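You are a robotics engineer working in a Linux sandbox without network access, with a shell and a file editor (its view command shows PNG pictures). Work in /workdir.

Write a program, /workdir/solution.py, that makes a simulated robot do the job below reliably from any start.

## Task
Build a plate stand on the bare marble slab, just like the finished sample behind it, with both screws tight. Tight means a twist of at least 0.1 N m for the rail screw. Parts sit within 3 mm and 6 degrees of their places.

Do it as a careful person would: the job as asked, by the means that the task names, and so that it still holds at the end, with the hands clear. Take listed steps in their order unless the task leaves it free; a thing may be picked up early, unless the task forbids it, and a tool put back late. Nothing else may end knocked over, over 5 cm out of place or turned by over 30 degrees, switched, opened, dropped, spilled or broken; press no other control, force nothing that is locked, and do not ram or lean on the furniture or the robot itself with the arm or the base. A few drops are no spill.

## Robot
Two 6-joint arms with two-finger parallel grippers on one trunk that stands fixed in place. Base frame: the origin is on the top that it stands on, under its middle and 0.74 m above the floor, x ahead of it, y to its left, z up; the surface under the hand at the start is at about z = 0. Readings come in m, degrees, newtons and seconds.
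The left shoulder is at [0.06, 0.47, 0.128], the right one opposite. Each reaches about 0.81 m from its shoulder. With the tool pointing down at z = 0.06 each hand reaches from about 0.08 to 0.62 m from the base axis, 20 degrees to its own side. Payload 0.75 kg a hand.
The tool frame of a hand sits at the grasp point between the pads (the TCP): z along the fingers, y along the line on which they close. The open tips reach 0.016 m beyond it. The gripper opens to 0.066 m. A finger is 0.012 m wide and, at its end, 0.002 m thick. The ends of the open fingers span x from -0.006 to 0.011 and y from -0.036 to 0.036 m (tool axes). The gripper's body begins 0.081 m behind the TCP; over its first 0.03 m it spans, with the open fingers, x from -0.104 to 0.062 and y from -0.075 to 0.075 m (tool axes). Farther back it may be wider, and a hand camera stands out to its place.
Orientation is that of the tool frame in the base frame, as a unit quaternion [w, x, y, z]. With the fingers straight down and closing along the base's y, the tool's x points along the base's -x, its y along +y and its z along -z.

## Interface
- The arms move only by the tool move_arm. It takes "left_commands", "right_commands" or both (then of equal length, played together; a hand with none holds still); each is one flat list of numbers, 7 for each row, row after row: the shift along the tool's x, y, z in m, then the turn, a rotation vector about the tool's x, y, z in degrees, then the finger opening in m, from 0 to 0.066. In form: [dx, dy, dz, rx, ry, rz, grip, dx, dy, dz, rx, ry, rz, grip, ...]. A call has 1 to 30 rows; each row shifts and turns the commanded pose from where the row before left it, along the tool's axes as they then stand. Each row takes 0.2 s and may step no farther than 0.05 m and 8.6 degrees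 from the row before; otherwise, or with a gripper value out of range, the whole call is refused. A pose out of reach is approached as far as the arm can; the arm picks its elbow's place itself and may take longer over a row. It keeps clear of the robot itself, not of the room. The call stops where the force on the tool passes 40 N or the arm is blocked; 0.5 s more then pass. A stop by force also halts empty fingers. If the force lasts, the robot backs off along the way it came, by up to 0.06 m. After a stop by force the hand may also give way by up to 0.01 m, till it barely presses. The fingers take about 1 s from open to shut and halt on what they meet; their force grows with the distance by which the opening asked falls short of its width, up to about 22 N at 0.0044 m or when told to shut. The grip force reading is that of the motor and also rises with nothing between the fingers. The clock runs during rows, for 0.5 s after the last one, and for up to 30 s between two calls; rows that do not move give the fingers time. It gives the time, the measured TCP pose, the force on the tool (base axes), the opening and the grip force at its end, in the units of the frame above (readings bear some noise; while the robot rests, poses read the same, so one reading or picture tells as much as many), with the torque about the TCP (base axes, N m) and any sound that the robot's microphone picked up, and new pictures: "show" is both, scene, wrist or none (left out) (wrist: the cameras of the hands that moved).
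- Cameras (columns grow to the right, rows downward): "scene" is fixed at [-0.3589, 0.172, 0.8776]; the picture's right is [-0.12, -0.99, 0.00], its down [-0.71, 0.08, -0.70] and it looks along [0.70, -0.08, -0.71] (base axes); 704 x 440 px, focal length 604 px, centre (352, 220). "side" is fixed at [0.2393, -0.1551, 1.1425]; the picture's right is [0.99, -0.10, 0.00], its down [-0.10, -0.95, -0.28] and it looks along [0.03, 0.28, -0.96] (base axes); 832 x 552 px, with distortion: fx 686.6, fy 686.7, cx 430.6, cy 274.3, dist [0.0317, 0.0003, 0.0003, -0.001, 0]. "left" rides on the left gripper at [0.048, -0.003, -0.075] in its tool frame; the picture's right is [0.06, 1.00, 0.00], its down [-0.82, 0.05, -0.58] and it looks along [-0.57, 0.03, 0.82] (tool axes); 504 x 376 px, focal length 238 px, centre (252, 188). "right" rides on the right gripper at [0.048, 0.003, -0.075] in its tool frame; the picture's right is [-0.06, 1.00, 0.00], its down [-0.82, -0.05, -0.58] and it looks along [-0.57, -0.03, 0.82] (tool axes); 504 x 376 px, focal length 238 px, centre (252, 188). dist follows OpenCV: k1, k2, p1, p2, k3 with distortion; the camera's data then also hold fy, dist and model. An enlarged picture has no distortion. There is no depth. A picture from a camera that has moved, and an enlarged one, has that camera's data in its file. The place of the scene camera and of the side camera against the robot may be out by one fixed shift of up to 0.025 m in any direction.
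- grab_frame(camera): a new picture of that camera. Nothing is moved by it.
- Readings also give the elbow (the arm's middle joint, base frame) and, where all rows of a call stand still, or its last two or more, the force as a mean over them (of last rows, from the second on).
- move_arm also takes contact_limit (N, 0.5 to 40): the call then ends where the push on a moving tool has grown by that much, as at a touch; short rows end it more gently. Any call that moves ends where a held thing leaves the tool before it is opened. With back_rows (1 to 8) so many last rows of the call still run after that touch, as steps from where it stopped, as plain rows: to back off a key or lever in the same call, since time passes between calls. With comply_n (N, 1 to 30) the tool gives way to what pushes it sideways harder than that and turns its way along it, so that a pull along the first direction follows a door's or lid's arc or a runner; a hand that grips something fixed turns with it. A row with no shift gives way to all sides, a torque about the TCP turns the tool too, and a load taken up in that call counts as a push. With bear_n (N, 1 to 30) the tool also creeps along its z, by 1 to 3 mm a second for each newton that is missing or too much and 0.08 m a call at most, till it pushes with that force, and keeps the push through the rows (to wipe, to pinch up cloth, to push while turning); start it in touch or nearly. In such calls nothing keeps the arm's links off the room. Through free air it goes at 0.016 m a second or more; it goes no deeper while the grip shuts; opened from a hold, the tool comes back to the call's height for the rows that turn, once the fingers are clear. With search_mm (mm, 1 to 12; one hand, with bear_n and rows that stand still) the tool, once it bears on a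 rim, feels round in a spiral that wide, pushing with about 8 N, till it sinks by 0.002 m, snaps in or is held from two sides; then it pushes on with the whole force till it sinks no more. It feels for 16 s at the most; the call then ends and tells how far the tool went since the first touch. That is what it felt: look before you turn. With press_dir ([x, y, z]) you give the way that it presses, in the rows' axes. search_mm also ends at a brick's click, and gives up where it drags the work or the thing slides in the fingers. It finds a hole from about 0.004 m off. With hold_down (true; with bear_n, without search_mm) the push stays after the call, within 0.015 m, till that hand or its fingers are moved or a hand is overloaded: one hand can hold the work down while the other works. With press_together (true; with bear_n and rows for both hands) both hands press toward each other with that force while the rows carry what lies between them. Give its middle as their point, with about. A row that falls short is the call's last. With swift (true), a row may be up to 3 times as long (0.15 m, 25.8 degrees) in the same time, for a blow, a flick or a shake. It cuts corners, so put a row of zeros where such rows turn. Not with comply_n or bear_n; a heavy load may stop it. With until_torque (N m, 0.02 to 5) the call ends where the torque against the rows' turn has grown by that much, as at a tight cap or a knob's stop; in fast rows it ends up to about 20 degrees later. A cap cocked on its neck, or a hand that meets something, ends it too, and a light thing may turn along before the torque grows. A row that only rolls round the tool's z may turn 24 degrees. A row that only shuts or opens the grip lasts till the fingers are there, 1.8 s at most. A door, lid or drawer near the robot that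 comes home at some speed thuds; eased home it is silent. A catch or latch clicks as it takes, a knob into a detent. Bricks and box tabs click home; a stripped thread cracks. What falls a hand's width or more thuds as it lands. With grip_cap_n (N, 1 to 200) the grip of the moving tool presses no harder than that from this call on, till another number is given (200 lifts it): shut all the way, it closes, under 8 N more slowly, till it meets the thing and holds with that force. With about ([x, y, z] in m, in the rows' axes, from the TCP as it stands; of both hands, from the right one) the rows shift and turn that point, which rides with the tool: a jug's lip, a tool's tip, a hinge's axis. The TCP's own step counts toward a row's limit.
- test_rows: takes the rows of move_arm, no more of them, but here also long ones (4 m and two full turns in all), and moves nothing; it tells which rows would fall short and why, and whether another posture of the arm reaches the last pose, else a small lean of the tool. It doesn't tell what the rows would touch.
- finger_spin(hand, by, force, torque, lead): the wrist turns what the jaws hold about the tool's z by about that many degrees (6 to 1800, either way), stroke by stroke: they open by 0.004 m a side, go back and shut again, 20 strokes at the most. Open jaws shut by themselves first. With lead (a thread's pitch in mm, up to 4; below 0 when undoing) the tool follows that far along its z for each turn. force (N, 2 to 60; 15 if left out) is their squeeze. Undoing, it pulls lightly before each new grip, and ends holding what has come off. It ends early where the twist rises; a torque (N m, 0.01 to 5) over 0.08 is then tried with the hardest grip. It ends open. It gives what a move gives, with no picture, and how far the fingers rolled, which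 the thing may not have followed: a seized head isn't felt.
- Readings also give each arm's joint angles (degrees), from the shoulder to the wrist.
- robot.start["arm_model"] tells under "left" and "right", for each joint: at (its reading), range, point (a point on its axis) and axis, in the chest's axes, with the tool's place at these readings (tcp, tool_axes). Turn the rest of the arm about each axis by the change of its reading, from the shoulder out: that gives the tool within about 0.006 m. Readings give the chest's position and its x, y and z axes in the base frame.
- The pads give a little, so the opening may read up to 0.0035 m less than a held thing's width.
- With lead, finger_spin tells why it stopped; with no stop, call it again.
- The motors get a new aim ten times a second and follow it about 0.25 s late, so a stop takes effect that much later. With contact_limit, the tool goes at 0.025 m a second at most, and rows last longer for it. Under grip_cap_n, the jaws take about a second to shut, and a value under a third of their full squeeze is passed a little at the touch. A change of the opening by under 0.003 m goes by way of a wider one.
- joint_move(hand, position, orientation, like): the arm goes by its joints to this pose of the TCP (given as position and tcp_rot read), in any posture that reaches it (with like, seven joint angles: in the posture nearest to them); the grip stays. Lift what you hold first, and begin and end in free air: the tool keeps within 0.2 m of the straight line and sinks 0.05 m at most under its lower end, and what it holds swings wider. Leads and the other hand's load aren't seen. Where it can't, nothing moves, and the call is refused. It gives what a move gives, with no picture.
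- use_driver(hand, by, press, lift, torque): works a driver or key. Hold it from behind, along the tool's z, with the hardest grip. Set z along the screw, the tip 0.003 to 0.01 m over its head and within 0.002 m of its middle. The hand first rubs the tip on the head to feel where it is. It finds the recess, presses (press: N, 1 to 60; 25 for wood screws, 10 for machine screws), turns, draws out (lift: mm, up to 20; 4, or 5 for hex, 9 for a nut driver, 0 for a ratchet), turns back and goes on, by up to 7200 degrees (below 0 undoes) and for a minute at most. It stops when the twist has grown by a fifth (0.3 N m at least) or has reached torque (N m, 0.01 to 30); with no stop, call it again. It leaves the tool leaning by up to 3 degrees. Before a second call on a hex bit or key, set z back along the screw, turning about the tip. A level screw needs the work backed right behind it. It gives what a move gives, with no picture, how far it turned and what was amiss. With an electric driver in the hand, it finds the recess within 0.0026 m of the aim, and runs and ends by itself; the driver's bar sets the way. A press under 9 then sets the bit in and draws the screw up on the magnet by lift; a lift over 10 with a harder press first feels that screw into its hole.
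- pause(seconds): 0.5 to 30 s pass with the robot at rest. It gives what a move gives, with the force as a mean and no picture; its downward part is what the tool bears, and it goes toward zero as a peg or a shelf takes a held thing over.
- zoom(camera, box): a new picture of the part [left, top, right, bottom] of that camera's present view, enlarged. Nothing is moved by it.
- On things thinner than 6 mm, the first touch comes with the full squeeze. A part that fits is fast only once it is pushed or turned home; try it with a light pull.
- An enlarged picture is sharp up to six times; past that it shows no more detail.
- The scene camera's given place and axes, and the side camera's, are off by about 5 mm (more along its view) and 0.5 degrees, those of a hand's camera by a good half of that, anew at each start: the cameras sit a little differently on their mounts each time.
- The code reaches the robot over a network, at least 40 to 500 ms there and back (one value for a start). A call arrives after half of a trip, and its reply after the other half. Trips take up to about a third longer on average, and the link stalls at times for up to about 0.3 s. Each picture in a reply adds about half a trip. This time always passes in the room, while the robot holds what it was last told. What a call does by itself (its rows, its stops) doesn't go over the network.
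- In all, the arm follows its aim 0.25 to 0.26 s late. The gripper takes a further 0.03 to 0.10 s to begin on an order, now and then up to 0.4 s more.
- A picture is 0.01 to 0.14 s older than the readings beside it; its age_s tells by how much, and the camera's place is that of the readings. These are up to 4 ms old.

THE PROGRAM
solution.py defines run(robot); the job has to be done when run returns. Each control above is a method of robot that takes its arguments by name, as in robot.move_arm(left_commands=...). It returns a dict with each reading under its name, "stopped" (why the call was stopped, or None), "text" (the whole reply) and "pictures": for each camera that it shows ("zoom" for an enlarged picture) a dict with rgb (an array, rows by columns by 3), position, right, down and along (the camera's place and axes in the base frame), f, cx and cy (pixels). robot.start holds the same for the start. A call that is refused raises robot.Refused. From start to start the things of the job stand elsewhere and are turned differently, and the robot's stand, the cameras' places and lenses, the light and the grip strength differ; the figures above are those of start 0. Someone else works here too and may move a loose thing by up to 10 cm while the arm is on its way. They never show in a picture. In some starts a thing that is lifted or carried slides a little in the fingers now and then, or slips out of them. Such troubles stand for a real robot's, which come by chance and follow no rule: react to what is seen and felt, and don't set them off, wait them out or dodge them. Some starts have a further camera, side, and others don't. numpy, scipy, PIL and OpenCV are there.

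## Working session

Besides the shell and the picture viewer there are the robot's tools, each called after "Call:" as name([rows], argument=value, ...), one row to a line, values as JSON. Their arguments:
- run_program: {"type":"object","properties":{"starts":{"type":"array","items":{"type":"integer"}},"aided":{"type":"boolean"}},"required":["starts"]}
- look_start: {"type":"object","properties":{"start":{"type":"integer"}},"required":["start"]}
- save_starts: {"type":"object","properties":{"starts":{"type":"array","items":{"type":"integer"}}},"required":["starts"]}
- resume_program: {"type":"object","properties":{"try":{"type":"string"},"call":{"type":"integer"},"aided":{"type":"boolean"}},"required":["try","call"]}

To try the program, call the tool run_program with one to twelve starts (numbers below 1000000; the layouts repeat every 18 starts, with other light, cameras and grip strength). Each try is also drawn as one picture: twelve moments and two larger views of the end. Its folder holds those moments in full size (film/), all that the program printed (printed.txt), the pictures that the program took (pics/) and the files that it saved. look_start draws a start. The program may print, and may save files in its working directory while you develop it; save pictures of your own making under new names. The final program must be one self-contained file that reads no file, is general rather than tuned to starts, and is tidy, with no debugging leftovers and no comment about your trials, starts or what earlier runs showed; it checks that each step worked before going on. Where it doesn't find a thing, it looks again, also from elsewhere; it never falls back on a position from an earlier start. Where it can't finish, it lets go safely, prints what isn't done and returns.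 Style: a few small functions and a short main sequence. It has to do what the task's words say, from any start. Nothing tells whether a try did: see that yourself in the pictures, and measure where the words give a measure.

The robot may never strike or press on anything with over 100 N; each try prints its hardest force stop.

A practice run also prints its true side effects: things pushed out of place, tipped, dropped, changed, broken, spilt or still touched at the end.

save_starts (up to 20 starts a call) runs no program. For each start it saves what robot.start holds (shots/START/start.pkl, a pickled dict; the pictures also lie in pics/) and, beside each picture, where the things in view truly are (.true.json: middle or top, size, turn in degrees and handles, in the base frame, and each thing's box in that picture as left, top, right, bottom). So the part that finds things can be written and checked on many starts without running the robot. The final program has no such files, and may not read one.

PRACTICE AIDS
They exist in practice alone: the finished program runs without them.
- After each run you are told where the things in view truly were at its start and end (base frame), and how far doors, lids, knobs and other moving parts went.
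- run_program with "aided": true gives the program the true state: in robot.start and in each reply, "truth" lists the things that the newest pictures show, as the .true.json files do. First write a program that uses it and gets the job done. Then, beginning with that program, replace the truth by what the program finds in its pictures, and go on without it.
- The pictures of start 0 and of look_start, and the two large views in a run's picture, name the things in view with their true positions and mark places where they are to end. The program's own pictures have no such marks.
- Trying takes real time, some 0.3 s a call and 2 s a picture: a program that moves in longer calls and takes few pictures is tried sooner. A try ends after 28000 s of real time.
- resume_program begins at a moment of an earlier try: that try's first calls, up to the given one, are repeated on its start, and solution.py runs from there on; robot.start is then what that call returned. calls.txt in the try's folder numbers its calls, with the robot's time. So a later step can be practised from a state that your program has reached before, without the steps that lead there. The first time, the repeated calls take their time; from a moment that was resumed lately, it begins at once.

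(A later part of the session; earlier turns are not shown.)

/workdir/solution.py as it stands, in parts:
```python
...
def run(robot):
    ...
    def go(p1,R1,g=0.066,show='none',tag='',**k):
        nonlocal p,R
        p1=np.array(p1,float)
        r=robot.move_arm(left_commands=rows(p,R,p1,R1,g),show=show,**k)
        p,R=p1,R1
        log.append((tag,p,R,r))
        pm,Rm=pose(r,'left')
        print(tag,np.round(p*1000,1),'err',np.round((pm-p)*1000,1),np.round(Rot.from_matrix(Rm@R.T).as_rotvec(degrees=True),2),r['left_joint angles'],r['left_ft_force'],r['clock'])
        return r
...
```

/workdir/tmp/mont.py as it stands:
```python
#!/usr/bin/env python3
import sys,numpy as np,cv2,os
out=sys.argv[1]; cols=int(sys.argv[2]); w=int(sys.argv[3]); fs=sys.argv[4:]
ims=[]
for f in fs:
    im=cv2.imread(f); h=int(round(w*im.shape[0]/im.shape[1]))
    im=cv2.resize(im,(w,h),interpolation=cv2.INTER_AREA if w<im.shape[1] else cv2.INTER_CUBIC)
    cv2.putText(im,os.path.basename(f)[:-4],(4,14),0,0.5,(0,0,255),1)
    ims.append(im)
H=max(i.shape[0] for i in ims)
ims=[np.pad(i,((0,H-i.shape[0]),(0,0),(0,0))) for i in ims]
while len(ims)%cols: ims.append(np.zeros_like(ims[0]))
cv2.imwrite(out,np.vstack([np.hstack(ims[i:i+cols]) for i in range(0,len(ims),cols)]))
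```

```bash
cd /workdir; ls runs runs/*/ | head -50; cat runs/003_start0/printed.txt | cut -c1-200
```

```text
runs:
002_start0
003_start0
003_start5

runs/002_start0/:
calls.txt
film
film.png
pics
printed.txt
solution.py

runs/003_start0/:
calls.txt
film
film.png
log.pkl
pics
printed.txt
solution.py

runs/003_start5/:
calls.txt
film
film.png
log.pkl
pics
printed.txt
solution.py
 [330. 100. 240.] err [-2.2  2.7 -1.6] [ 0.57 -0.14  0.31] [54.1, 20.4, 0.0, 60.1, -0.5, 100.0, 4.3] [-4.6, 6.9, -4.5] 2.2
 [330. 100. 120.] err [ 2.  -1.8  4.7] [ 0.32 -0.4   0.1 ] [54.0, 21.8, 0.0, 79.7, -0.5, 78.6, 4.2] [1.3, -0.2, 3.4] 3.5
[0.3318, 0.0983, 0.1237] [0.002, 0.422, 0.907, 0.004] [0.8, -0.8, 2.9]
[0.3317, 0.0984, 0.1233] [0.001, 0.422, 0.907, 0.004] [0.5, -1.2, 2.8]
[0.3319, 0.0986, 0.1227] [0.001, 0.422, 0.907, 0.004] [-0.2, -1.1, 1.7]
step0 [332. 100. 120.] err [-0.1 -1.4  2.1] [ 0.37 -0.3   0.1 ] [54.0, 22.0, 0.0, 80.0, -0.5, 78.3, 4.2] [-0.5, 0.2, 2.4] 9.3
step0 [334. 100. 120.] err [-1.1 -0.7  1. ] [ 0.57 -0.14  0.1 ] [53.9, 22.1, 0.0, 80.0, -0.5, 78.2, 4.0] [-2.8, 2.3, 0.4] 10.2
step0 [336. 100. 120.] err [-1.7  0.  -0.7] [ 0.72 -0.08  0.1 ] [53.7, 22.4, 0.0, 79.9, -0.5, 78.2, 3.8] [-6.2, 6.9, -1.2] 11.0
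step0 [338. 100. 120.] err [-0.9  0.4 -0.7] [ 0.52 -0.24  0.1 ] [53.4, 22.6, 0.0, 79.6, -0.5, 78.3, 3.5] [-4.8, 7.1, -2.1] 11.9
step0 [340. 100. 120.] err [-2.7 -0.1 -1.2] [ 0.57 -0.14  0.1 ] [53.3, 22.7, 0.0, 79.5, -0.5, 78.3, 3.5] [-6.3, 7.1, -2.2] 12.7
step0 [342. 100. 120.] err [-2.2  0.3 -1.3] [ 0.57 -0.14  0.1 ] [53.1, 23.0, 0.0, 79.1, -0.5, 78.4, 3.3] [-5.0, 6.9, -2.1] 13.6
step0 [344. 100. 120.] err [-2.4  0.8 -1.4] [ 0.57 -0.14  0.1 ] [52.9, 23.1, 0.0, 78.9, -0.5, 78.5, 3.0] [-4.5, 6.5, -1.7] 14.5
step0 [346. 100. 120.] err [-2.  -0.2 -0.4] [ 0.57 -0.14  0.1 ] [52.7, 23.5, 0.0, 78.1, -0.5, 78.9, 2.8] [-6.9, 7.5, -1.9] 15.4
step0 [344. 100. 120.] err [ 0.1 -0.3 -0.4] [ 0.57 -0.14  0.1 ] [52.7, 23.5, 0.0, 78.1, -0.5, 78.9, 2.8] [0.0, -0.6, 1.6] 16.2
step0 [342. 100. 120.] err [ 1.8 -0.3 -0.7] [ 0.57 -0.14  0.2 ] [52.7, 23.5, 0.0, 78.1, -0.5, 78.9, 3.0] [2.7, -4.2, 1.5] 17.1
step0 [340. 100. 120.] err [ 1.8  0.8 -3.3] [0.92 0.08 0.2 ] [52.9, 23.5, 0.0, 78.6, -0.5, 78.7, 3.1] [3.7, -5.3, 1.8] 17.9
step0 [338. 100. 120.] err [ 2.1  0.2 -4.5] [1.12 0.24 0.2 ] [53.1, 23.5, 0.0, 78.8, -0.5, 78.7, 3.3] [5.0, -5.1, 1.6] 18.8
step0 [336. 100. 120.] err [ 2.5  1.2 -6.4] [1.43 0.35 0.2 ] [53.1, 23.5, 0.0, 79.3, -0.5, 78.6, 3.4] [5.3, -8.4, 0.9] 19.6
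step0 [334. 100. 120.] err [ 2.6  1.1 -8.1] [1.47 0.45 0.2 ] [53.4, 23.5, 0.0, 79.6, -0.5, 78.5, 3.6] [7.3, -8.0, 0.8] 20.4
step0 [332. 100. 120.] err [ 3.6  0.8 -8.7] [1.47 0.45 0.2 ] [53.5, 23.4, 0.0, 79.8, -0.5, 78.3, 3.8] [6.9, -8.6, 0.2] 21.3
step0 [330. 100. 120.] err [ 3.6  1.2 -8.3] [1.52 0.55 0.2 ] [53.7, 23.1, 0.0, 80.2, -0.5, 78.2, 3.9] [7.1, -8.8, 0.8] 22.2
step0 [328. 100. 120.] err [ 3.2  0.8 -7.9] [1.52 0.55 0.1 ] [53.9, 22.9, 0.0, 80.5, -0.5, 78.1, 4.1] [6.1, -9.2, 0.7] 23.1
step0 [326. 100. 120.] err [ 3.5  0.9 -8.1] [1.47 0.45 0.2 ] [54.1, 22.7, 0.0, 80.9, -0.5, 78.0, 4.3] [7.4, -8.8, -0.4] 23.9
step0 [324. 100. 120.] err [ 3.2  0.3 -8.7] [1.47 0.45 0.1 ] [54.3, 22.5, 0.0, 81.2, -0.5, 77.7, 4.6] [6.5, -8.7, 0.5] 24.8
step0 [322. 100. 120.] err [ 3.4  0.9 -8.4] [1.47 0.45 0.2 ] [54.5, 22.2, 0.0, 81.6, -0.5, 77.7, 4.8] [6.9, -8.6, 0.5] 25.6
step0 [320. 100. 120.] err [ 3.3  0.6 -9. ] [1.47 0.45 0.2 ] [54.8, 22.1, 0.0, 82.0, -0.5, 77.5, 5.1] [7.2, -8.4, 0.9] 26.4
step0 [318. 100. 120.] err [ 2.7  0.9 -9.7] [1.52 0.55 0.31] [55.0, 21.8, 0.0, 82.6, -0.5, 77.2, 5.3] [6.1, -8.8, -0.3] 27.3
step0 [316. 100. 120.] err [ 3.3  1.8 -9.2] [1.48 0.45 0.31] [55.1, 21.5, 0.0, 83.0, -0.5, 77.1, 5.4] [7.0, -8.8, 0.0] 28.1
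step0 [314. 100. 120.] err [ 2.  1. -9.] [1.47 0.45 0.2 ] [55.5, 21.2, 0.0, 83.4, -0.5, 76.9, 5.7] [5.9, -8.1, 0.0] 29.0
step0 [316. 100. 120.] err [-0.1  1.  -8.9] [1.47 0.45 0.2 ] [55.5, 21.1, 0.0, 83.4, -0.5, 76.9, 5.7] [3.0, -4.1, -2.2] 29.9
step0 [318. 100. 120.] err [-1.7  0.7 -7.9] [ 1.43  0.35 -0.05] [55.5, 21.1, 0.0, 83.3, -0.5, 77.0, 5.6] [-2.2, 1.8, -3.5] 30.7
step0 [320. 100. 120.] err [-0.9  1.9 -6.9] [1.22 0.19 0.1 ] [55.1, 21.1, 0.0, 83.1, -0.5, 77.0, 5.3] [-2.4, 2.8, -2.8] 31.6
step0 [322. 100. 120.] err [-1.7  1.8 -5.9] [1.12 0.24 0.1 ] [55.0, 21.1, 0.0, 82.9, -0.5, 77.0, 5.2] [-2.7, 2.6, -2.8] 32.4
step0 [324. 100. 120.] err [-0.6  0.3 -1.9] [ 0.57 -0.14  0.1 ] [54.7, 21.1, 0.0, 82.1, -0.5, 77.2, 4.9] [-5.3, 6.4, -2.2] 33.3
step0 [326. 100. 120.] err [-0.7  0.7 -1.4] [ 0.57 -0.14  0.1 ] [54.5, 21.2, 0.0, 81.9, -0.5, 77.3, 4.7] [-5.5, 7.1, -1.7] 34.1
step0 [328. 100. 120.] err [-1.  -0.1 -1.2] [ 0.57 -0.14  0.1 ] [54.4, 21.4, 0.0, 81.4, -0.5, 77.5, 4.6] [-5.7, 6.9, -1.8] 35.0
step0 [330. 100. 120.] err [-0.8  0.  -2.2] [ 0.57 -0.14  0.1 ] [54.2, 21.8, 0.0, 81.2, -0.5, 77.5, 4.3] [-5.2, 7.4, -1.1] 35.8
step1 [330. 102. 120.] err [ 0.4 -1.1 -2.2] [ 0.57 -0.14  0.1 ] [54.0, 21.8, 0.0, 81.1, -0.5, 77.5, 4.1] [0.6, -2.9, 1.2] 36.7
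step1 [330. 104. 120.] err [ 0.7 -2.8 -2.3] [ 0.57 -0.14 -0.05] [53.9, 21.8, 0.0, 81.2, -0.5, 77.5, 4.1] [1.7, -3.5, 1.5] 37.5
step1 [330. 106. 120.] err [ 0.1 -1.9 -5.1] [1.07 0.13 0.1 ] [53.8, 21.8, 0.0, 81.7, -0.5, 77.5, 3.9] [4.4, -6.3, 1.3] 38.4
step1 [330. 108. 120.] err [ 0.  -0.8 -8.9] [1.47 0.45 0.1 ] [53.6, 21.7, 0.0, 82.5, -0.5, 77.2, 3.7] [5.0, -8.4, 0.5] 39.2
step1 [330. 110. 120.] err [ 0.  -1.2 -9.4] [1.52 0.55 0.1 ] [53.5, 21.6, 0.0, 82.9, -0.5, 77.1, 3.6] [6.3, -8.4, 0.6] 40.1
step1 [330. 112. 120.] err [-0.1 -0.5 -9.3] [1.47 0.45 0.1 ] [53.3, 21.2, 0.0, 83.5, -0.5, 76.8, 3.5] [5.9, -8.3, 0.5] 40.9
step1 [330. 114. 120.] err [-0.1 -0.1 -9.3] [1.47 0.45 0.1 ] [53.0, 20.7, 0.0, 84.1, -0.5, 76.6, 3.3] [6.1, -8.4, -0.4] 41.8
step1 [330. 116. 120.] err [-0.3 -0.  -9.4] [1.47 0.45 0.1 ] [53.0, 20.4, 0.0, 84.7, -0.5, 76.4, 3.1] [6.0, -7.7, 0.3] 42.6
step1 [330. 114. 120.] err [-0.3  2.1 -9.3] [1.47 0.45 0.1 ] [52.9, 20.4, 0.0, 84.7, -0.5, 76.4, 3.1] [0.5, -1.6, -1.9] 43.5
step1 [330. 112. 120.] err [ 0.2  3.3 -8. ] [1.27 0.29 0.1 ] [52.9, 20.4, 0.0, 84.4, -0.5, 76.5, 3.1] [-1.5, 2.0, -3.2] 44.4
step1 [330. 110. 120.] err [ 1.3  3.7 -5.1] [1.07 0.13 0.2 ] [53.0, 20.4, 0.0, 83.9, -0.5, 76.7, 3.3] [-2.2, 4.6, -1.9] 45.2
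step1 [330. 108. 120.] err [ 1.9  3.1 -1.7] [ 0.57 -0.14  0.2 ] [53.1, 20.4, 0.0, 83.2, -0.5, 76.9, 3.4] [-5.1, 6.2, -1.9] 46.1
step1 [330. 106. 120.] err [ 1.3  3.4 -1. ] [ 0.57 -0.14  0.2 ] [53.3, 20.5, 0.0, 82.9, -0.5, 77.0, 3.6] [-5.2, 6.5, -1.9] 46.9
step1 [330. 104. 120.] err [ 1.9  2.8 -0.7] [ 0.57 -0.14  0.2 ] [53.4, 20.9, 0.0, 82.2, -0.5, 77.3, 3.7] [-4.5, 8.0, -2.7] 47.8
step1 [330. 102. 120.] err [ 1.8  3.5 -1.1] [ 0.57 -0.14  0.2 ] [53.5, 21.2, 0.0, 81.9, -0.5, 77.3, 3.8] [-4.8, 6.8, -2.1] 48.6
step1 [330. 100. 120.] err [ 1.6  3.8 -1.6] [ 0.57 -0.14  0.2 ] [53.7, 21.4, 0.0, 81.6, -0.5, 77.4, 3.9] [-5.5, 6.6, -2.0] 49.6
step1 [330.  98. 120.] err [ 2.4  4.  -2.8] [ 0.57 -0.14  0.2 ] [53.7, 21.9, 0.0, 81.1, -0.5, 77.5, 4.0] [-4.6, 6.4, -2.5] 50.4
step1 [330.  96. 120.] err [ 2.   3.4 -1.7] [ 0.57 -0.14  0.1 ] [53.9, 22.2, 0.0, 80.4, -0.5, 77.8, 4.1] [-5.1, 7.9, -2.4] 51.2
step1 [330.  94. 120.] err [ 1.8  4.  -1.7] [ 0.57 -0.14  0.1 ] [54.1, 22.4, 0.0, 80.1, -0.5, 77.9, 4.3] [-4.4, 6.9, -1.2] 52.1
step1 [330.  92. 120.] err [ 1.3  3.4 -1.5] [ 0.57 -0.14  0.1 ] [54.3, 22.7, 0.0, 79.5, -0.5, 78.2, 4.5] [-5.1, 6.7, -1.9] 53.0
step1 [330.  90. 120.] err [ 1.8  3.4 -2.3] [ 0.57 -0.14  0.2 ] [54.4, 23.2, 0.0, 78.9, -0.5, 78.3, 4.7] [-5.4, 7.9, -1.6] 53.8
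step1 [330.  88. 120.] err [ 2.6  2.7 -1.7] [ 0.57 -0.14  0.2 ] [54.5, 23.6, 0.0, 78.1, -0.5, 78.7, 4.8] [-5.3, 7.5, -1.5] 54.7
step1 [330.  86. 120.] err [ 2.3  3.7 -1.7] [ 0.57 -0.14  0.2 ] [54.6, 23.8, 0.0, 77.8, -0.5, 78.8, 4.9] [-4.8, 7.2, -1.1] 55.5
step1 [330.  84. 120.] err [ 2.   3.5 -2.1] [ 0.57 -0.14  0.2 ] [54.8, 24.1, 0.0, 77.3, -0.5, 79.0, 5.1] [-5.7, 7.2, -2.1] 56.4
step1 [330.  86. 120.] err [ 2.   1.5 -2. ] [ 0.57 -0.14  0.2 ] [54.8, 24.1, 0.0, 77.3, -0.5, 79.0, 5.1] [-1.4, 1.1, 0.3] 57.2
step1 [330.  88. 120.] err [ 1.7 -0.1 -2.6] [ 0.82 -0.13  0.2 ] [54.8, 24.1, 0.0, 77.4, -0.5, 79.0, 5.1] [3.1, -4.0, 2.8] 58.1
step1 [330.  90. 120.] err [ 0.7 -0.4 -4.8] [1.07 0.13 0.1 ] [54.8, 24.1, 0.0, 77.9, -0.5, 78.9, 4.9] [3.8, -6.7, 1.2] 58.9
step1 [330.  92. 120.] err [ 0.9 -0.4 -7.6] [1.43 0.35 0.1 ] [54.6, 24.1, 0.0, 78.5, -0.5, 78.8, 4.8] [5.4, -7.8, 1.1] 59.8
step1 [330.  94. 120.] err [ 0.7 -0.4 -9.7] [1.52 0.55 0.1 ] [54.5, 24.1, 0.0, 78.9, -0.5, 78.6, 4.6] [5.5, -9.2, 0.6] 60.6
step1 [330.  96. 120.] err [ 0.2 -0.3 -9.5] [1.52 0.55 0.1 ] [54.4, 23.7, 0.0, 79.6, -0.5, 78.4, 4.5] [6.8, -9.0, 0.8] 61.5
step1 [330.  98. 120.] err [-0.4 -0.6 -9.5] [1.52 0.55 0.1 ] [54.3, 23.3, 0.0, 80.1, -0.5, 78.1, 4.5] [6.3, -9.3, -1.1] 62.4
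step1 [330. 100. 120.] err [ 0.1 -0.9 -9.1] [ 1.47  0.45 -0.05] [54.2, 23.1, 0.0, 80.4, -0.5, 78.0, 4.3] [6.2, -9.7, 0.5] 63.2
step2 [330. 100. 122.] err [  0.   -0.9 -10.1] [ 1.32  0.4  -0.05] [54.2, 23.0, 0.0, 80.4, -0.5, 78.0, 4.3] [4.6, -7.3, -1.4] 64.1
step2 [330. 100. 124.] err [ -0.1  -0.6 -11.3] [ 1.32  0.4  -0.05] [54.2, 22.9, 0.0, 80.4, -0.5, 78.1, 4.3] [2.9, -5.0, -2.7] 65.1
step2 [330. 100. 126.] err [ -0.7   0.5 -13. ] [ 1.68  0.61 -0.05] [54.1, 22.9, 0.0, 80.3, -0.5, 78.6, 4.2] [0.0, -0.3, -3.8] 66.0
step2 [330. 100. 128.] err [ -0.4   0.1 -12. ] [ 1.68  0.61 -0.05] [54.1, 22.8, 0.0, 79.8, -0.5, 79.1, 4.2] [0.5, 0.2, -3.9] 66.8
step2 [330. 100. 130.] err [ -0.5   0.6 -12.6] [ 1.72  0.71 -0.05] [54.1, 22.7, 0.0, 79.8, -0.5, 79.4, 4.2] [0.1, -1.0, -3.8] 67.7
step2 [330. 100. 132.] err [ -1.    1.1 -12.9] [ 1.68  0.61 -0.05] [54.1, 22.5, 0.0, 79.8, -0.5, 79.5, 4.2] [1.6, -1.6, -3.9] 68.5
step2 [330. 100. 134.] err [ -0.5   1.4 -13.2] [ 1.72  0.71 -0.05] [54.1, 22.5, 0.0, 79.5, -0.5, 79.9, 4.1] [-0.7, -0.2, -4.3] 69.4
step2 [330. 100. 136.] err [  0.3   0.7 -11.5] [ 1.68  0.61 -0.05] [54.0, 22.4, 0.0, 78.8, -0.5, 80.5, 4.1] [-0.3, -0.4, -3.8] 70.2
step2 [330. 100. 134.] err [ 0.3  0.7 -9.2] [1.63 0.51 0.1 ] [54.0, 22.4, 0.0, 78.8, -0.5, 80.5, 4.1] [2.5, -4.7, -1.7] 71.2
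step2 [330. 100. 132.] err [ 0.6  0.4 -7. ] [1.52 0.55 0.1 ] [54.0, 22.4, 0.0, 78.8, -0.5, 80.4, 4.1] [3.8, -3.3, -0.1] 72.1
step2 [330. 100. 130.] err [ 0.9 -0.4 -6.6] [1.27 0.29 0.1 ] [54.0, 22.4, 0.0, 79.1, -0.5, 79.8, 4.1] [5.3, -7.8, 0.8] 72.9
step2 [330. 100. 128.] err [ 0.9 -0.4 -6.4] [1.27 0.29 0.1 ] [54.0, 22.4, 0.0, 79.5, -0.5, 79.3, 4.1] [5.1, -6.9, 1.2] 73.8
step2 [330. 100. 126.] err [ 1.3 -0.9 -4.5] [1.07 0.13 0.1 ] [54.0, 22.3, 0.0, 79.5, -0.5, 79.1, 4.1] [4.4, -6.2, 1.8] 74.6
step2 [330. 100. 124.] err [ 0.9  0.  -4.7] [1.07 0.13 0.1 ] [54.0, 22.3, 0.0, 80.0, -0.5, 78.7, 4.1] [4.1, -6.2, 1.4] 75.5
step2 [330. 100. 122.] err [ 0.7  0.1 -4.2] [1.07 0.13 0.1 ] [54.0, 22.3, 0.0, 80.3, -0.5, 78.3, 4.1] [4.1, -5.3, 1.5] 76.3
step2 [330. 100. 120.] err [ 0.8  0.  -3.9] [1.02 0.03 0.1 ] [54.0, 22.3, 0.0, 80.6, -0.5, 77.9, 4.1] [4.3, -5.6, 2.3] 77.1
step2 [330. 100. 118.] err [ 0.5  0.2 -3. ] [ 0.87 -0.03  0.1 ] [54.0, 22.3, 0.0, 80.8, -0.5, 77.7, 4.1] [3.8, -4.2, 1.7] 78.0
step2 [330. 100. 116.] err [ 0.5  0.2 -2.3] [ 0.87 -0.03  0.1 ] [54.0, 22.3, 0.0, 81.1, -0.5, 77.3, 4.1] [2.1, -4.2, 2.2] 78.9
step2 [330. 100. 114.] err [ 0.8 -0.1 -0.4] [ 0.82 -0.13  0.1 ] [54.0, 22.3, 0.0, 81.2, -0.5, 77.1, 4.1] [2.6, -3.7, 1.2] 79.7
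step2 [330. 100. 112.] err [ 1.2 -0.5  0.8] [ 0.57 -0.14  0.1 ] [54.0, 22.3, 0.0, 81.3, -0.5, 76.9, 4.1] [1.8, -3.6, 3.1] 80.6
step2 [330. 100. 110.] err [0.9 0.1 0.5] [ 0.57 -0.14  0.1 ] [54.0, 22.3, 0.0, 81.8, -0.5, 76.3, 4.1] [2.8, -3.2, 2.9] 81.4
step2 [330. 100. 108.] err [ 1.  -0.2  1.4] [ 0.52 -0.24  0.1 ] [54.0, 22.3, 0.0, 81.9, -0.5, 76.0, 4.1] [2.6, -1.1, 2.5] 82.3
step2 [330. 100. 106.] err [ 1.  -0.3  2.2] [ 0.37 -0.3   0.1 ] [54.0, 22.3, 0.0, 82.2, -0.5, 75.7, 4.1] [2.0, -2.6, 2.9] 83.1
step2 [330. 100. 104.] err [0.9 0.1 2. ] [ 0.37 -0.3   0.1 ] [54.0, 22.3, 0.0, 82.6, -0.5, 75.3, 4.1] [0.7, -1.8, 3.2] 84.0
step2 [330. 100. 106.] err [ 0.8  0.2 -0.2] [ 0.37 -0.3   0.1 ] [54.0, 22.3, 0.0, 82.6, -0.5, 75.3, 4.1] [0.5, -0.6, 1.8] 84.8
step2 [330. 100. 108.] err [ 0.2  1.  -2. ] [ 0.57 -0.14  0.1 ] [54.0, 22.3, 0.0, 82.6, -0.5, 75.5, 4.1] [-3.2, 3.7, -1.1] 85.7
step2 [330. 100. 110.] err [-0.3  1.7 -4. ] [ 0.87 -0.03  0.1 ] [54.0, 22.3, 0.0, 82.6, -0.5, 75.8, 4.1] [-3.7, 4.1, -1.9] 86.6
step2 [330. 100. 112.] err [-0.5  2.  -5.8] [1.02 0.03 0.1 ] [54.0, 22.3, 0.0, 82.6, -0.5, 76.0, 4.1] [-1.2, 1.4, -1.7] 87.4
step2 [330. 100. 114.] err [-0.7  2.2 -6.9] [1.22 0.19 0.1 ] [54.0, 22.3, 0.0, 82.3, -0.5, 76.4, 4.1] [-3.3, 4.2, -3.2] 88.2
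step2 [330. 100. 116.] err [-0.5  2.  -6.2] [1.27 0.29 0.1 ] [54.0, 22.3, 0.0, 81.8, -0.5, 77.0, 4.1] [-2.5, 1.9, -2.5] 89.1
step2 [330. 100. 118.] err [-0.3  1.7 -5.5] [1.27 0.29 0.1 ] [54.0, 22.3, 0.0, 81.4, -0.5, 77.5, 4.1] [-1.6, 2.1, -2.4] 89.9
step2 [330. 100. 120.] err [-0.4  1.9 -7.2] [1.27 0.29 0.1 ] [54.0, 22.3, 0.0, 81.3, -0.5, 77.6, 4.1] [-0.4, 0.2, -3.0] 90.8
view [360.7  86.7 223.1] err [ -3.1   0.9 -14.9] [-0.43 -2.52 -0.67] [48.7, 44.9, 0.0, 25.6, 10.0, 124.7, 7.9] [-9.2, 9.5, -3.8] 92.1
view [351.6 -12.8 157.5] err [ 0.6 61.4 23.9] [-2.96 10.47 -4.27] [54.2, 52.8, 0.0, 14.7, 3.3, 123.9, 13.1] [-3.4, 3.4, 0.8] 93.2
view [368.8  -4.1 153.3] err [-14.7  52.3  19.7] [-11.78  -3.    -3.21] [54.1, 52.6, 0.0, 16.9, 3.1, 122.4, 13.0] [-2.6, 2.7, -1.4] 94.6
view [351.5  93.6 265.3] err [-13.5  75.1   0.1] [-11.81  -3.31  -3.16] [45.0, 1.4, 0.0, 82.4, 4.7, 83.2, -55.5] [4.4, -4.5, 3.4] 97.0
view [309.1  26.8 213.9] err [-16.6  73.1  13.7] [-11.87  -3.55  -2.95] [57.8, 8.1, 0.0, 80.5, 0.2, 81.1, 13.6] [-1.4, 4.6, -2.6] 99.3
view [352.3  36.6 191.6] err [-17.   63.9  16.6] [-12.22  -3.33  -3.02] [56.0, 14.6, 0.0, 75.2, -6.4, 82.4, -25.2] [-5.1, 7.2, -2.5] 101.0
view [388.   13.6 164.1] err [-13.6  54.9  25.5] [-12.05  -3.74  -3.42] [49.5, 36.6, 0.0, 43.0, 6.4, 103.8, -3.7] [-7.6, 8.0, -4.7] 102.9
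view [345.3  35.  167.6] err [-9.9 56.  10.8] [-11.62  -2.94  -3.3 ] [50.5, 10.1, 0.0, 88.7, 9.2, 63.9, 17.3] [5.6, -6.8, 1.1] 104.5
view [320.3  78.6 160.8] err [-9.  53.5  2.7] [-11.9   -3.21  -3.09] [47.2, 3.7, 0.0, 100.1, 14.7, 62.6, -27.0] [5.4, -5.3, -0.3] 106.2
view [337.8  72.5 165.9] err [-11.4  58.2   9.7] [-12.7   -3.83  -3.36] [51.5, 17.4, 0.0, 76.8, 0.7, 90.0, -4.7] [-4.5, 6.7, -2.6] 107.7
view [325.2 112.3 212.2] err [-9.1 65.2 -5.1] [-11.59  -3.29  -3.09] [44.6, -8.1, 0.0, 106.3, 9.6, 60.2, -8.5] [4.3, -4.2, 2.6] 109.2
view [273.3  70.  227.9] err [-14.8  74.9  -0.1] [-12.18  -3.48  -3.15] [61.7, -9.6, 0.0, 103.7, -6.5, 64.7, 50.7] [-1.9, 4.8, -3.7] 111.0
view [336.1  64.6 256. ] err [-18.2  77.3   6.1] [-12.31  -3.75  -3.07] [50.8, 0.7, 0.0, 84.2, 2.2, 79.1, -20.3] [-4.6, 4.4, -4.2] 113.3
view [442.7  48.9 257.7] err [-55.5  79.6  12.7] [-20.63 -14.05 -21.57] [43.6, 38.6, 0.0, 23.2, 7.6, 125.4, 8.7] [-7.6, 6.7, -6.0] 115.2
view [290.1  98.3 179.7] err [ -6.2  91.9 -41.3] [-20.3  -13.59 -21.29] [47.0, -14.0, 0.0, 128.4, 13.1, 36.3, -3.8] [4.7, -4.7, 0.3] 117.2
view [308.2  57.6 156.9] err [-24.1  84.7 -21.5] [-20.87 -14.1  -20.97] [59.8, -0.9, 0.0, 111.5, -10.5, 52.1, -10.9] [-2.8, 6.0, -1.3] 119.2
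view [393.   33.5 243.3] err [-55.6  90.8   4.1] [-20.59 -14.05 -21.96] [52.6, 21.2, 0.0, 57.3, -3.2, 105.8, -9.4] [-5.2, 6.2, -5.0] 120.7
view [378.4  41.1 183. ] err [-40.1  70.   -3. ] [-19.9  -13.21 -21.54] [55.9, 8.0, 0.0, 91.1, -9.4, 64.6, -63.9] [5.2, -8.2, 1.4] 123.2
view [377.6  74.7 247.1] err [-36.6  92.3 -17.1] [-20.37 -13.52 -21.58] [38.9, 9.2, 0.0, 79.7, 17.4, 90.4, -5.9] [-3.0, 0.4, -3.1] 126.2
view [386.1  48.3 197.5] err [-39.2  74.3   3.4] [-20.75 -13.77 -21.05] [49.8, 12.8, 0.0, 78.8, 1.6, 80.9, -25.5] [-2.1, 2.3, 0.3] 127.9
view [308.2  40.4 158.8] err [-29.7  81.3 -18.2] [-20.13 -13.01 -21.63] [60.0, -1.1, 0.0, 111.4, -5.9, 47.4, -12.2] [3.6, -6.2, 0.5] 129.3
view [309.4  15.4 231.1] err [-52.7 115.6 -17.2] [-20.29 -13.75 -21.91] [60.7, -1.6, 0.0, 95.4, -1.8, 74.2, 11.0] [-2.1, 4.5, -3.7] 130.9
view [295.8 119.3 194.3] err [ -3.7  89.3 -48.7] [-20.31 -13.75 -21.83] [45.4, -16.9, 0.0, 129.8, 8.8, 36.2, -63.6] [4.6, -4.7, 0.7] 133.2
view [324.6  31.2 253.8] err [-52.6 119.8 -18. ] [-20.83 -14.   -21.5 ] [61.5, -9.7, 0.0, 102.7, -10.8, 65.4, -22.9] [-2.3, 4.8, -3.1] 134.6
view [365.2  51.1 258.3] err [-48.6 104.8 -11.6] [-20.54 -13.78 -22.03] [44.6, -1.7, 0.0, 90.8, 13.0, 75.5, -2.3] [-4.8, 4.0, -3.1] 136.7
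view [339.4  65.2 180.1] err [-26.2  78.7 -17.8] [-20.63 -13.15 -21.52] [53.7, -2.4, 0.0, 108.7, -4.1, 50.9, 6.9] [3.1, -5.3, 1.0] 138.0
view [319.2  79.6 217.3] err [-25.2  96.5 -32. ] [-20.16 -13.38 -21.73] [48.2, -12.4, 0.0, 116.2, 8.2, 49.6, -73.1] [3.4, -4.8, -0.7] 140.6
view [372.2 -20.9 219.6] err [-69.3  99.3  14.1] [-20.38 -14.12 -21.68] [59.4, 18.0, 0.0, 64.8, -2.9, 93.3, -14.4] [-5.0, 7.1, -3.5] 142.7
view [342.   99.6 223.5] err [-20.4  88.4 -31.1] [-20.29 -12.95 -21.6 ] [39.0, -12.8, 0.0, 117.6, 22.2, 46.3, -103.2] [6.0, -4.7, 1.0] 145.2
view [370.2  36.7 241.3] err [-50.9  98.2  -5.2] [-20.66 -13.58 -21.67] [51.2, -2.9, 0.0, 95.1, 2.5, 64.3, -61.0] [-3.1, 3.9, -3.1] 146.5
```

```bash
cd /workdir; cat > tmp/kin.py <<'E'
import numpy as np
from scipy.spatial.transform import Rotation as Rot
def rx(a): c,s=np.cos(a),np.sin(a); return np.array([[1,0,0],[0,c,-s],[0,s,c]])
def ry(a): c,s=np.cos(a),np.sin(a); return np.array([[c,0,s],[0,1,0],[-s,0,c]])
def rz(a): c,s=np.cos(a),np.sin(a); return np.array([[c,-s,0],[s,c,0],[0,0,1]])
SH=np.array([0.06,0.47,0.1279])
RT=np.array([[0,0,1.],[0,1,0],[-1,0,0]])
def fk(q,full=False):
    R0=rz(-q[0]); R1=R0@ry(q[1]); e=SH+R1@[0.05955,0,0.3]
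    R2=R1@ry(q[2]-np.pi/2); w=e+R2@[0.3,0,0]
    R3=R2@rx(-q[3]); R4=R3@ry(q[4]); R5=R4@rx(-q[5])
    p=w+R5@[0.1998,0,0]
    if full: return p,R5@RT,[SH,SH,e,w,w,w],[-R0[:,2],R1[:,1],R2[:,1],-R3[:,0],R4[:,1],-R5[:,0]]
    return p,R5@RT
def jac(q):
    p,R,P,A=fk(q,True)
    return np.array([np.r_[np.cross(a,p-o),a] for o,a in zip(P,A)]).T
def ik(p,R,q):
    q=np.array(q,float)
    for i in range(20):
        p0,R0=fk(q); e=np.r_[p-p0,Rot.from_matrix(R@R0.T).as_rotvec()]
        q+=np.linalg.solve(jac(q),e)
        if np.abs(e).max()<1e-7: break
    return q
def pose(r,h='left'):
    q=r[h+'_tcp_rot']; return np.array(r[h+'_position']),Rot.from_quat([q[1],q[2],q[3],q[0]]).as_matrix()
def qs(r,h='left'): return np.radians(np.delete(r[h+'_joint angles'],2))
E
cat > tmp/an1.py <<'E'
import pickle,sys; sys.path.insert(0,'tmp')
from kin import *
import matplotlib; matplotlib.use('Agg'); import matplotlib.pyplot as plt
fig,ax=plt.subplots(6,2,figsize=(16,12))
for j,s in enumerate([0,5]):
    st,log=pickle.load(open(f'runs/003_start{s}/log.pkl','rb'))
    E=[];D=[];Q=[];T=[]
    for tag,p,R,r in log:
        q=qs(r); pm,Rm=pose(r); pf,Rf=fk(q)
        E.append(np.r_[(pf-pm)*1000,Rot.from_matrix(Rf@Rm.T).as_rotvec(degrees=True)])
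        if tag!='view':
            qm=ik(pm,Rm,q)
            qc=ik(p,R,q); D.append(np.degrees(qc-q)); Q.append(np.degrees(qc))
            T.append(jac(q).T@np.r_[r['left_ft_force'],r['left_wrist_torque']])
    E=np.array(E); print(E.mean(0).round(2),E.std(0).round(2))
    D=np.array(D);Q=np.array(Q);T=np.array(T)
    for i in range(6):
        ax[i,j].plot(D[:,i],'.-');ax[i,j].plot((Q[:,i]-Q[2,i])/5,'k-',lw=.5); ax[i,j].grid()
        k=np.polyfit(D[:,i],T[:,i],1); print(i,k, np.std(T[:,i]-np.polyval(k,D[:,i])), T[:,i].min(),T[:,i].max())
        ax[i,j].plot((T[:,i]-k[1])/k[0],'r-',lw=.5)
plt.tight_layout();plt.savefig('tmp/a.png',dpi=80)
E
python3 tmp/an1.py
```

```text
Traceback (most recent call last):
  File "/workdir/tmp/an1.py", line 3, in <module>
    import matplotlib; matplotlib.use('Agg'); import matplotlib.pyplot as plt
    ^^^^^^^^^^^^^^^^^
ModuleNotFoundError: No module named 'matplotlib'
```

```bash
cd /workdir; cat > tmp/plot.py <<'E'
import numpy as np,cv2
COL=[(200,0,0),(0,0,220),(0,140,0),(0,0,0),(200,0,200),(0,160,200)]
def panel(series,w=700,h=200,title='',xs=None,lines=True):
    im=np.full((h,w,3),255,np.uint8)
    al=np.concatenate([np.asarray(s,float) for s in series]); lo,hi=np.nanmin(al),np.nanmax(al); hi+=1e-9
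    if xs is None: xs=[np.arange(len(s)) for s in series]
    ax=np.concatenate(xs); x0,x1=ax.min(),ax.max()+1e-9
    Y=lambda v:int(h-12-(v-lo)/(hi-lo)*(h-24)); X=lambda v:int(45+(v-x0)/(x1-x0)*(w-55))
    st=10**np.floor(np.log10((hi-lo)/2)); st*=[1,2,5][int((hi-lo)/st>7)+int((hi-lo)/st>14)]
    for v in np.arange(np.ceil(lo/st)*st,hi,st):
        cv2.line(im,(45,Y(v)),(w,Y(v)),(220,220,220)); cv2.putText(im,'%.3g'%round(v,6),(0,Y(v)+4),0,.35,(0,0,0))
    for k,(s,x) in enumerate(zip(series,xs)):
        P=[(X(a),Y(b)) for a,b in zip(x,s) if np.isfinite(b)]
        for i,p in enumerate(P):
            cv2.circle(im,p,1 if lines else 2,COL[k%6],-1)
            if i and lines: cv2.line(im,P[i-1],p,COL[k%6],1,cv2.LINE_AA)
    cv2.putText(im,title+'  x:%.3g..%.3g'%(x0,x1),(50,12),0,.45,(0,0,0)); return im
def save(f,P,cols=2):
    P=list(P)
    while len(P)%cols: P.append(P[0]*0)
    cv2.imwrite(f,np.vstack([np.hstack(P[i:i+cols]) for i in range(0,len(P),cols)]))
E
cat > tmp/an1.py <<'E'
import pickle,sys; sys.path.insert(0,'tmp')
from kin import *
from plot import *
PP={}
for j,s in enumerate([0,5]):
    st,log=pickle.load(open(f'runs/003_start{s}/log.pkl','rb'))
    E=[];D=[];Q=[];T=[]
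    for tag,p,R,r in log:
        q=qs(r); pm,Rm=pose(r); pf,Rf=fk(q)
        E.append(np.r_[(pf-pm)*1000,Rot.from_matrix(Rf@Rm.T).as_rotvec(degrees=True)])
        if tag!='view':
            qm=ik(pm,Rm,q)
            qc=ik(p,R,q); D.append(np.degrees(qc-q)); Q.append(np.degrees(qc))
            T.append(jac(q).T@np.r_[r['left_ft_force'],r['left_wrist_torque']])
    E=np.array(E); print(E.mean(0).round(2),E.std(0).round(2))
    D=np.array(D);Q=np.array(Q);T=np.array(T)
    for i in range(6):
        k=np.polyfit(D[:,i],T[:,i],1); print(i,k, np.std(T[:,i]-np.polyval(k,D[:,i])), T[:,i].min(),T[:,i].max())
        PP[i,j]=panel([D[2:,i],(Q[2:,i]-Q[2,i])/5,T[2:,i]/k[0]],h=170,title=f'joint {i}')
save('tmp/a.png',[PP[i,j] for i in range(6) for j in range(2)])
E
python3 tmp/an1.py
```

```text
[-0.03 -0.   -0.2   0.04  0.02 -0.05] [0.24 0.21 0.28 0.07 0.06 0.07]
0 [-0.48849974 -0.0060616 ] 0.23487300030218666 -0.6547206755243966 0.5726516884559087
1 [0.06851001 0.25813374] 0.7856647964084783 -1.3938121213309271 1.7294753897700015
2 [-3.77489922  0.79838866] 1.1386745827782363 -3.0476979461307274 3.027372151363071
3 [0.01920071 0.00960035] 0.11515958641740562 -0.2962924786116852 0.22541118934692328
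4 [3.13871624 1.01264413] 0.953811884002278 -2.0797283653037533 1.7700465913936196
5 [-0.03880454 -0.00737834] 0.02013899220294196 -0.06139382736864588 0.061790346331361184
[-0.09  0.02 -0.2   0.05  0.02 -0.05] [0.28 0.22 0.29 0.06 0.05 0.06]
0 [-0.35291471 -0.0297307 ] 0.2248942765952297 -0.48307522946042125 0.6625446116046722
1 [0.04458997 0.28063093] 0.789601762498375 -1.2033663586136352 2.1474789678962924
2 [-3.98324395 -0.13024258] 1.1767702877930255 -3.1607314546179865 3.03655203846883
3 [-0.00059883  0.02289168] 0.10146550609077222 -0.18403805523276623 0.32962057115582133
4 [3.21742666 0.64017656] 1.1435531188957213 -2.1639632251879783 1.8208225334041905
5 [-0.08306863 -0.00460813] 0.02296529388914303 -0.06230119120888265 0.08908248254024406/workdir/tmp/an1.py:18: RankWarning: Polyfit may be poorly conditioned
  k=np.polyfit(D[:,i],T[:,i],1); print(i,k, np.std(T[:,i]-np.polyval(k,D[:,i])), T[:,i].min(),T[:,i].max())
```

View /workdir/tmp/a.png

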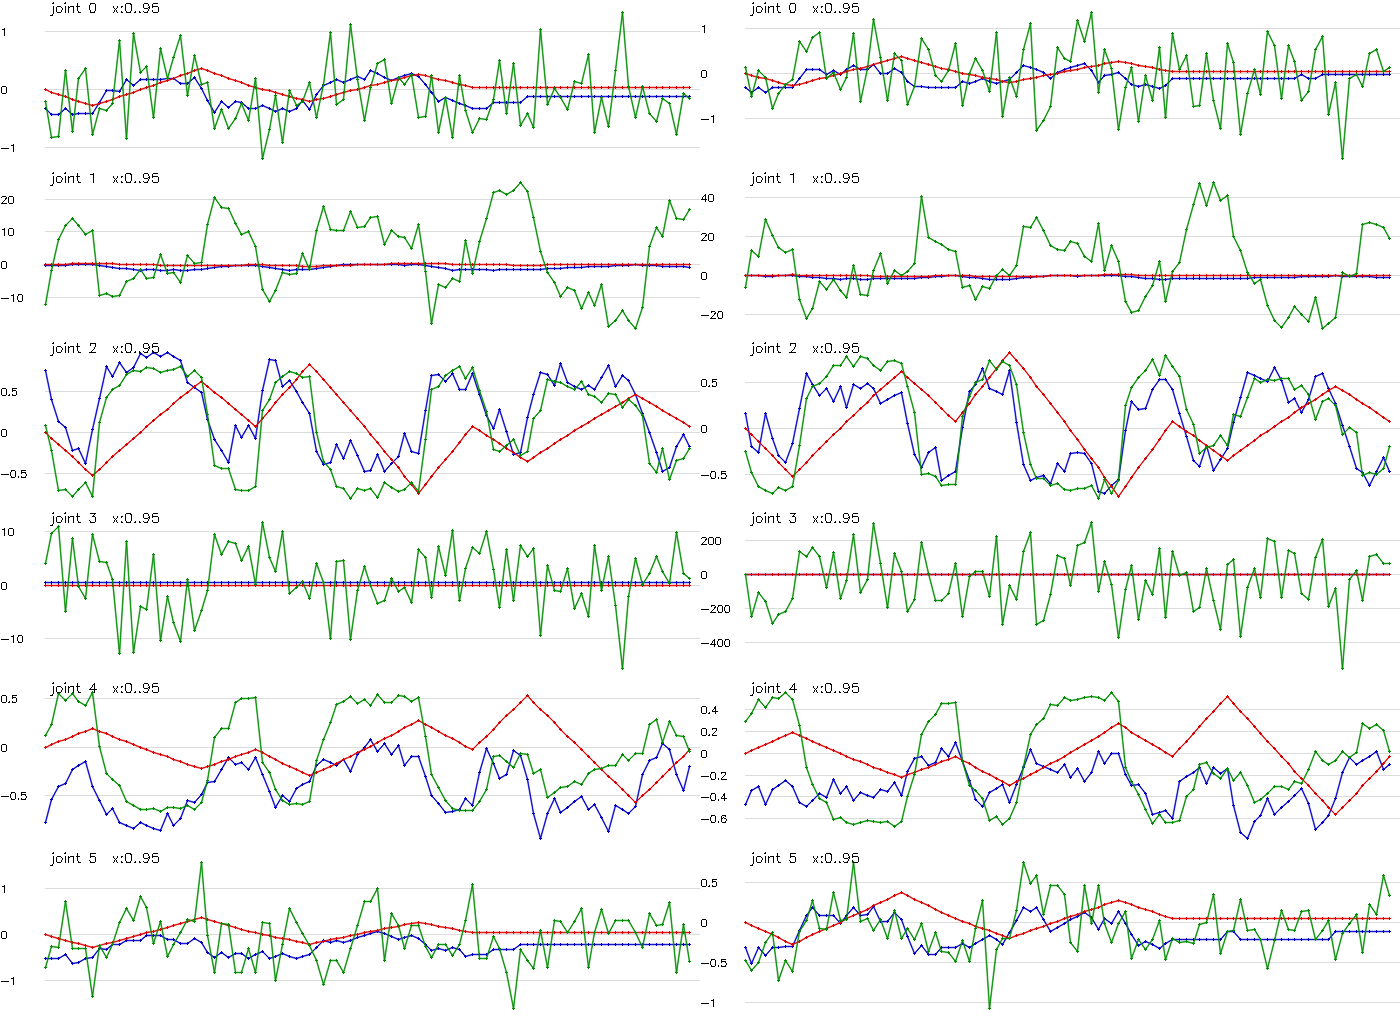

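```bash
cd /workdir; cat > tmp/meas.py <<'E'
import cv2,json,numpy as np
from scipy.optimize import least_squares
from scipy.ndimage import map_coordinates,gaussian_filter
def load(f):
    c=json.load(open(f[:-4]+'.json')); c['rgb']=cv2.imread(f)[:,:,::-1]; return c
c=load('runs/002_start0/pics/003_zoom.png')
R=np.array([c['right'],c['down'],c['along']]); o=np.array(c['position'])
def back(c,u,v,z):
    R=np.array([c['right'],c['down'],c['along']]); o=np.array(c['position'])
    d=R.T@[(u-c['cx'])/c['f'],(v-c['cy'])/c['f'],1]; return o+d*(z-o[2])/d[2]
def rect(c,z,x0,x1,y0,y1,s):
    R=np.array([c['right'],c['down'],c['along']]); o=np.array(c['position'])
    X,Y=np.meshgrid(np.arange(x0,x1,s),np.arange(y0,y1,s))
    P=(np.stack([X,Y,X*0+z],-1)-o)@R.T
    return cv2.remap(np.ascontiguousarray(c['rgb']),(P[...,0]/P[...,2]*c['f']+c['cx']-.5).astype('f'),(P[...,1]/P[...,2]*c['f']+c['cy']-.5).astype('f'),cv2.INTER_CUBIC)
for n,(u,v) in dict(c1=(259,46),c2=(485,22),c3=(556,505),c4=(312,532),i1=(311.5,70.5),i2=(439,57),ring=(428,461)).items(): print(n,back(c,u+.5,v+.5,0.02).round(4))
for n,(u,v) in dict(p1=(351,390.5),p2=(486,375.5)).items(): print(n,back(c,u+.5,v+.5,0.032).round(4))
c=load('runs/002_start0/pics/004_zoom.png')
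for n,(u,v) in dict(c1=(1100-832,58),c2=(1194-832,50),h0=(1152.5-832,96),h0l=(1138.5-832,96),h0r=(1166.5-832,96),h1=(1167.5-832,204),h1l=(1145.5-832,204),h1r=(1189.5-832,204),h2=(1188-832,354),h3=(1209-832,506)).items(): print(n,back(c,u+.5,v+.5,0.02).round(4))
E
python3 tmp/meas.py; P=runs/003_start0/pics; python3 tmp/mont.py tmp/b.png 5 336 $(ls $P/*_left.png | tail -30)
```

```text
c1 [0.2626 0.1527 0.02  ]
c2 [0.4098 0.1536 0.02  ]
c3 [ 0.4109 -0.1498  0.02  ]
c4 [ 0.2636 -0.1501  0.02  ]
i1 [0.2945 0.133  0.02  ]
i2 [0.3771 0.1334 0.02  ]
ring [ 0.3378 -0.1164  0.02  ]
p1 [ 0.2957 -0.071   0.032 ]
p2 [ 0.3781 -0.0706  0.032 ]
c1 [0.3827 0.4236 0.02  ]
c2 [0.4045 0.4234 0.02  ]
h0 [0.3935 0.4128 0.02  ]
h0l [0.3903 0.4131 0.02  ]
h0r [0.3967 0.4124 0.02  ]
h1 [0.3935 0.3854 0.02  ]
h1l [0.3885 0.3859 0.02  ]
h1r [0.3985 0.3849 0.02  ]
h2 [0.3934 0.348  0.02  ]
h3 [0.3934 0.3107 0.02  ]
```

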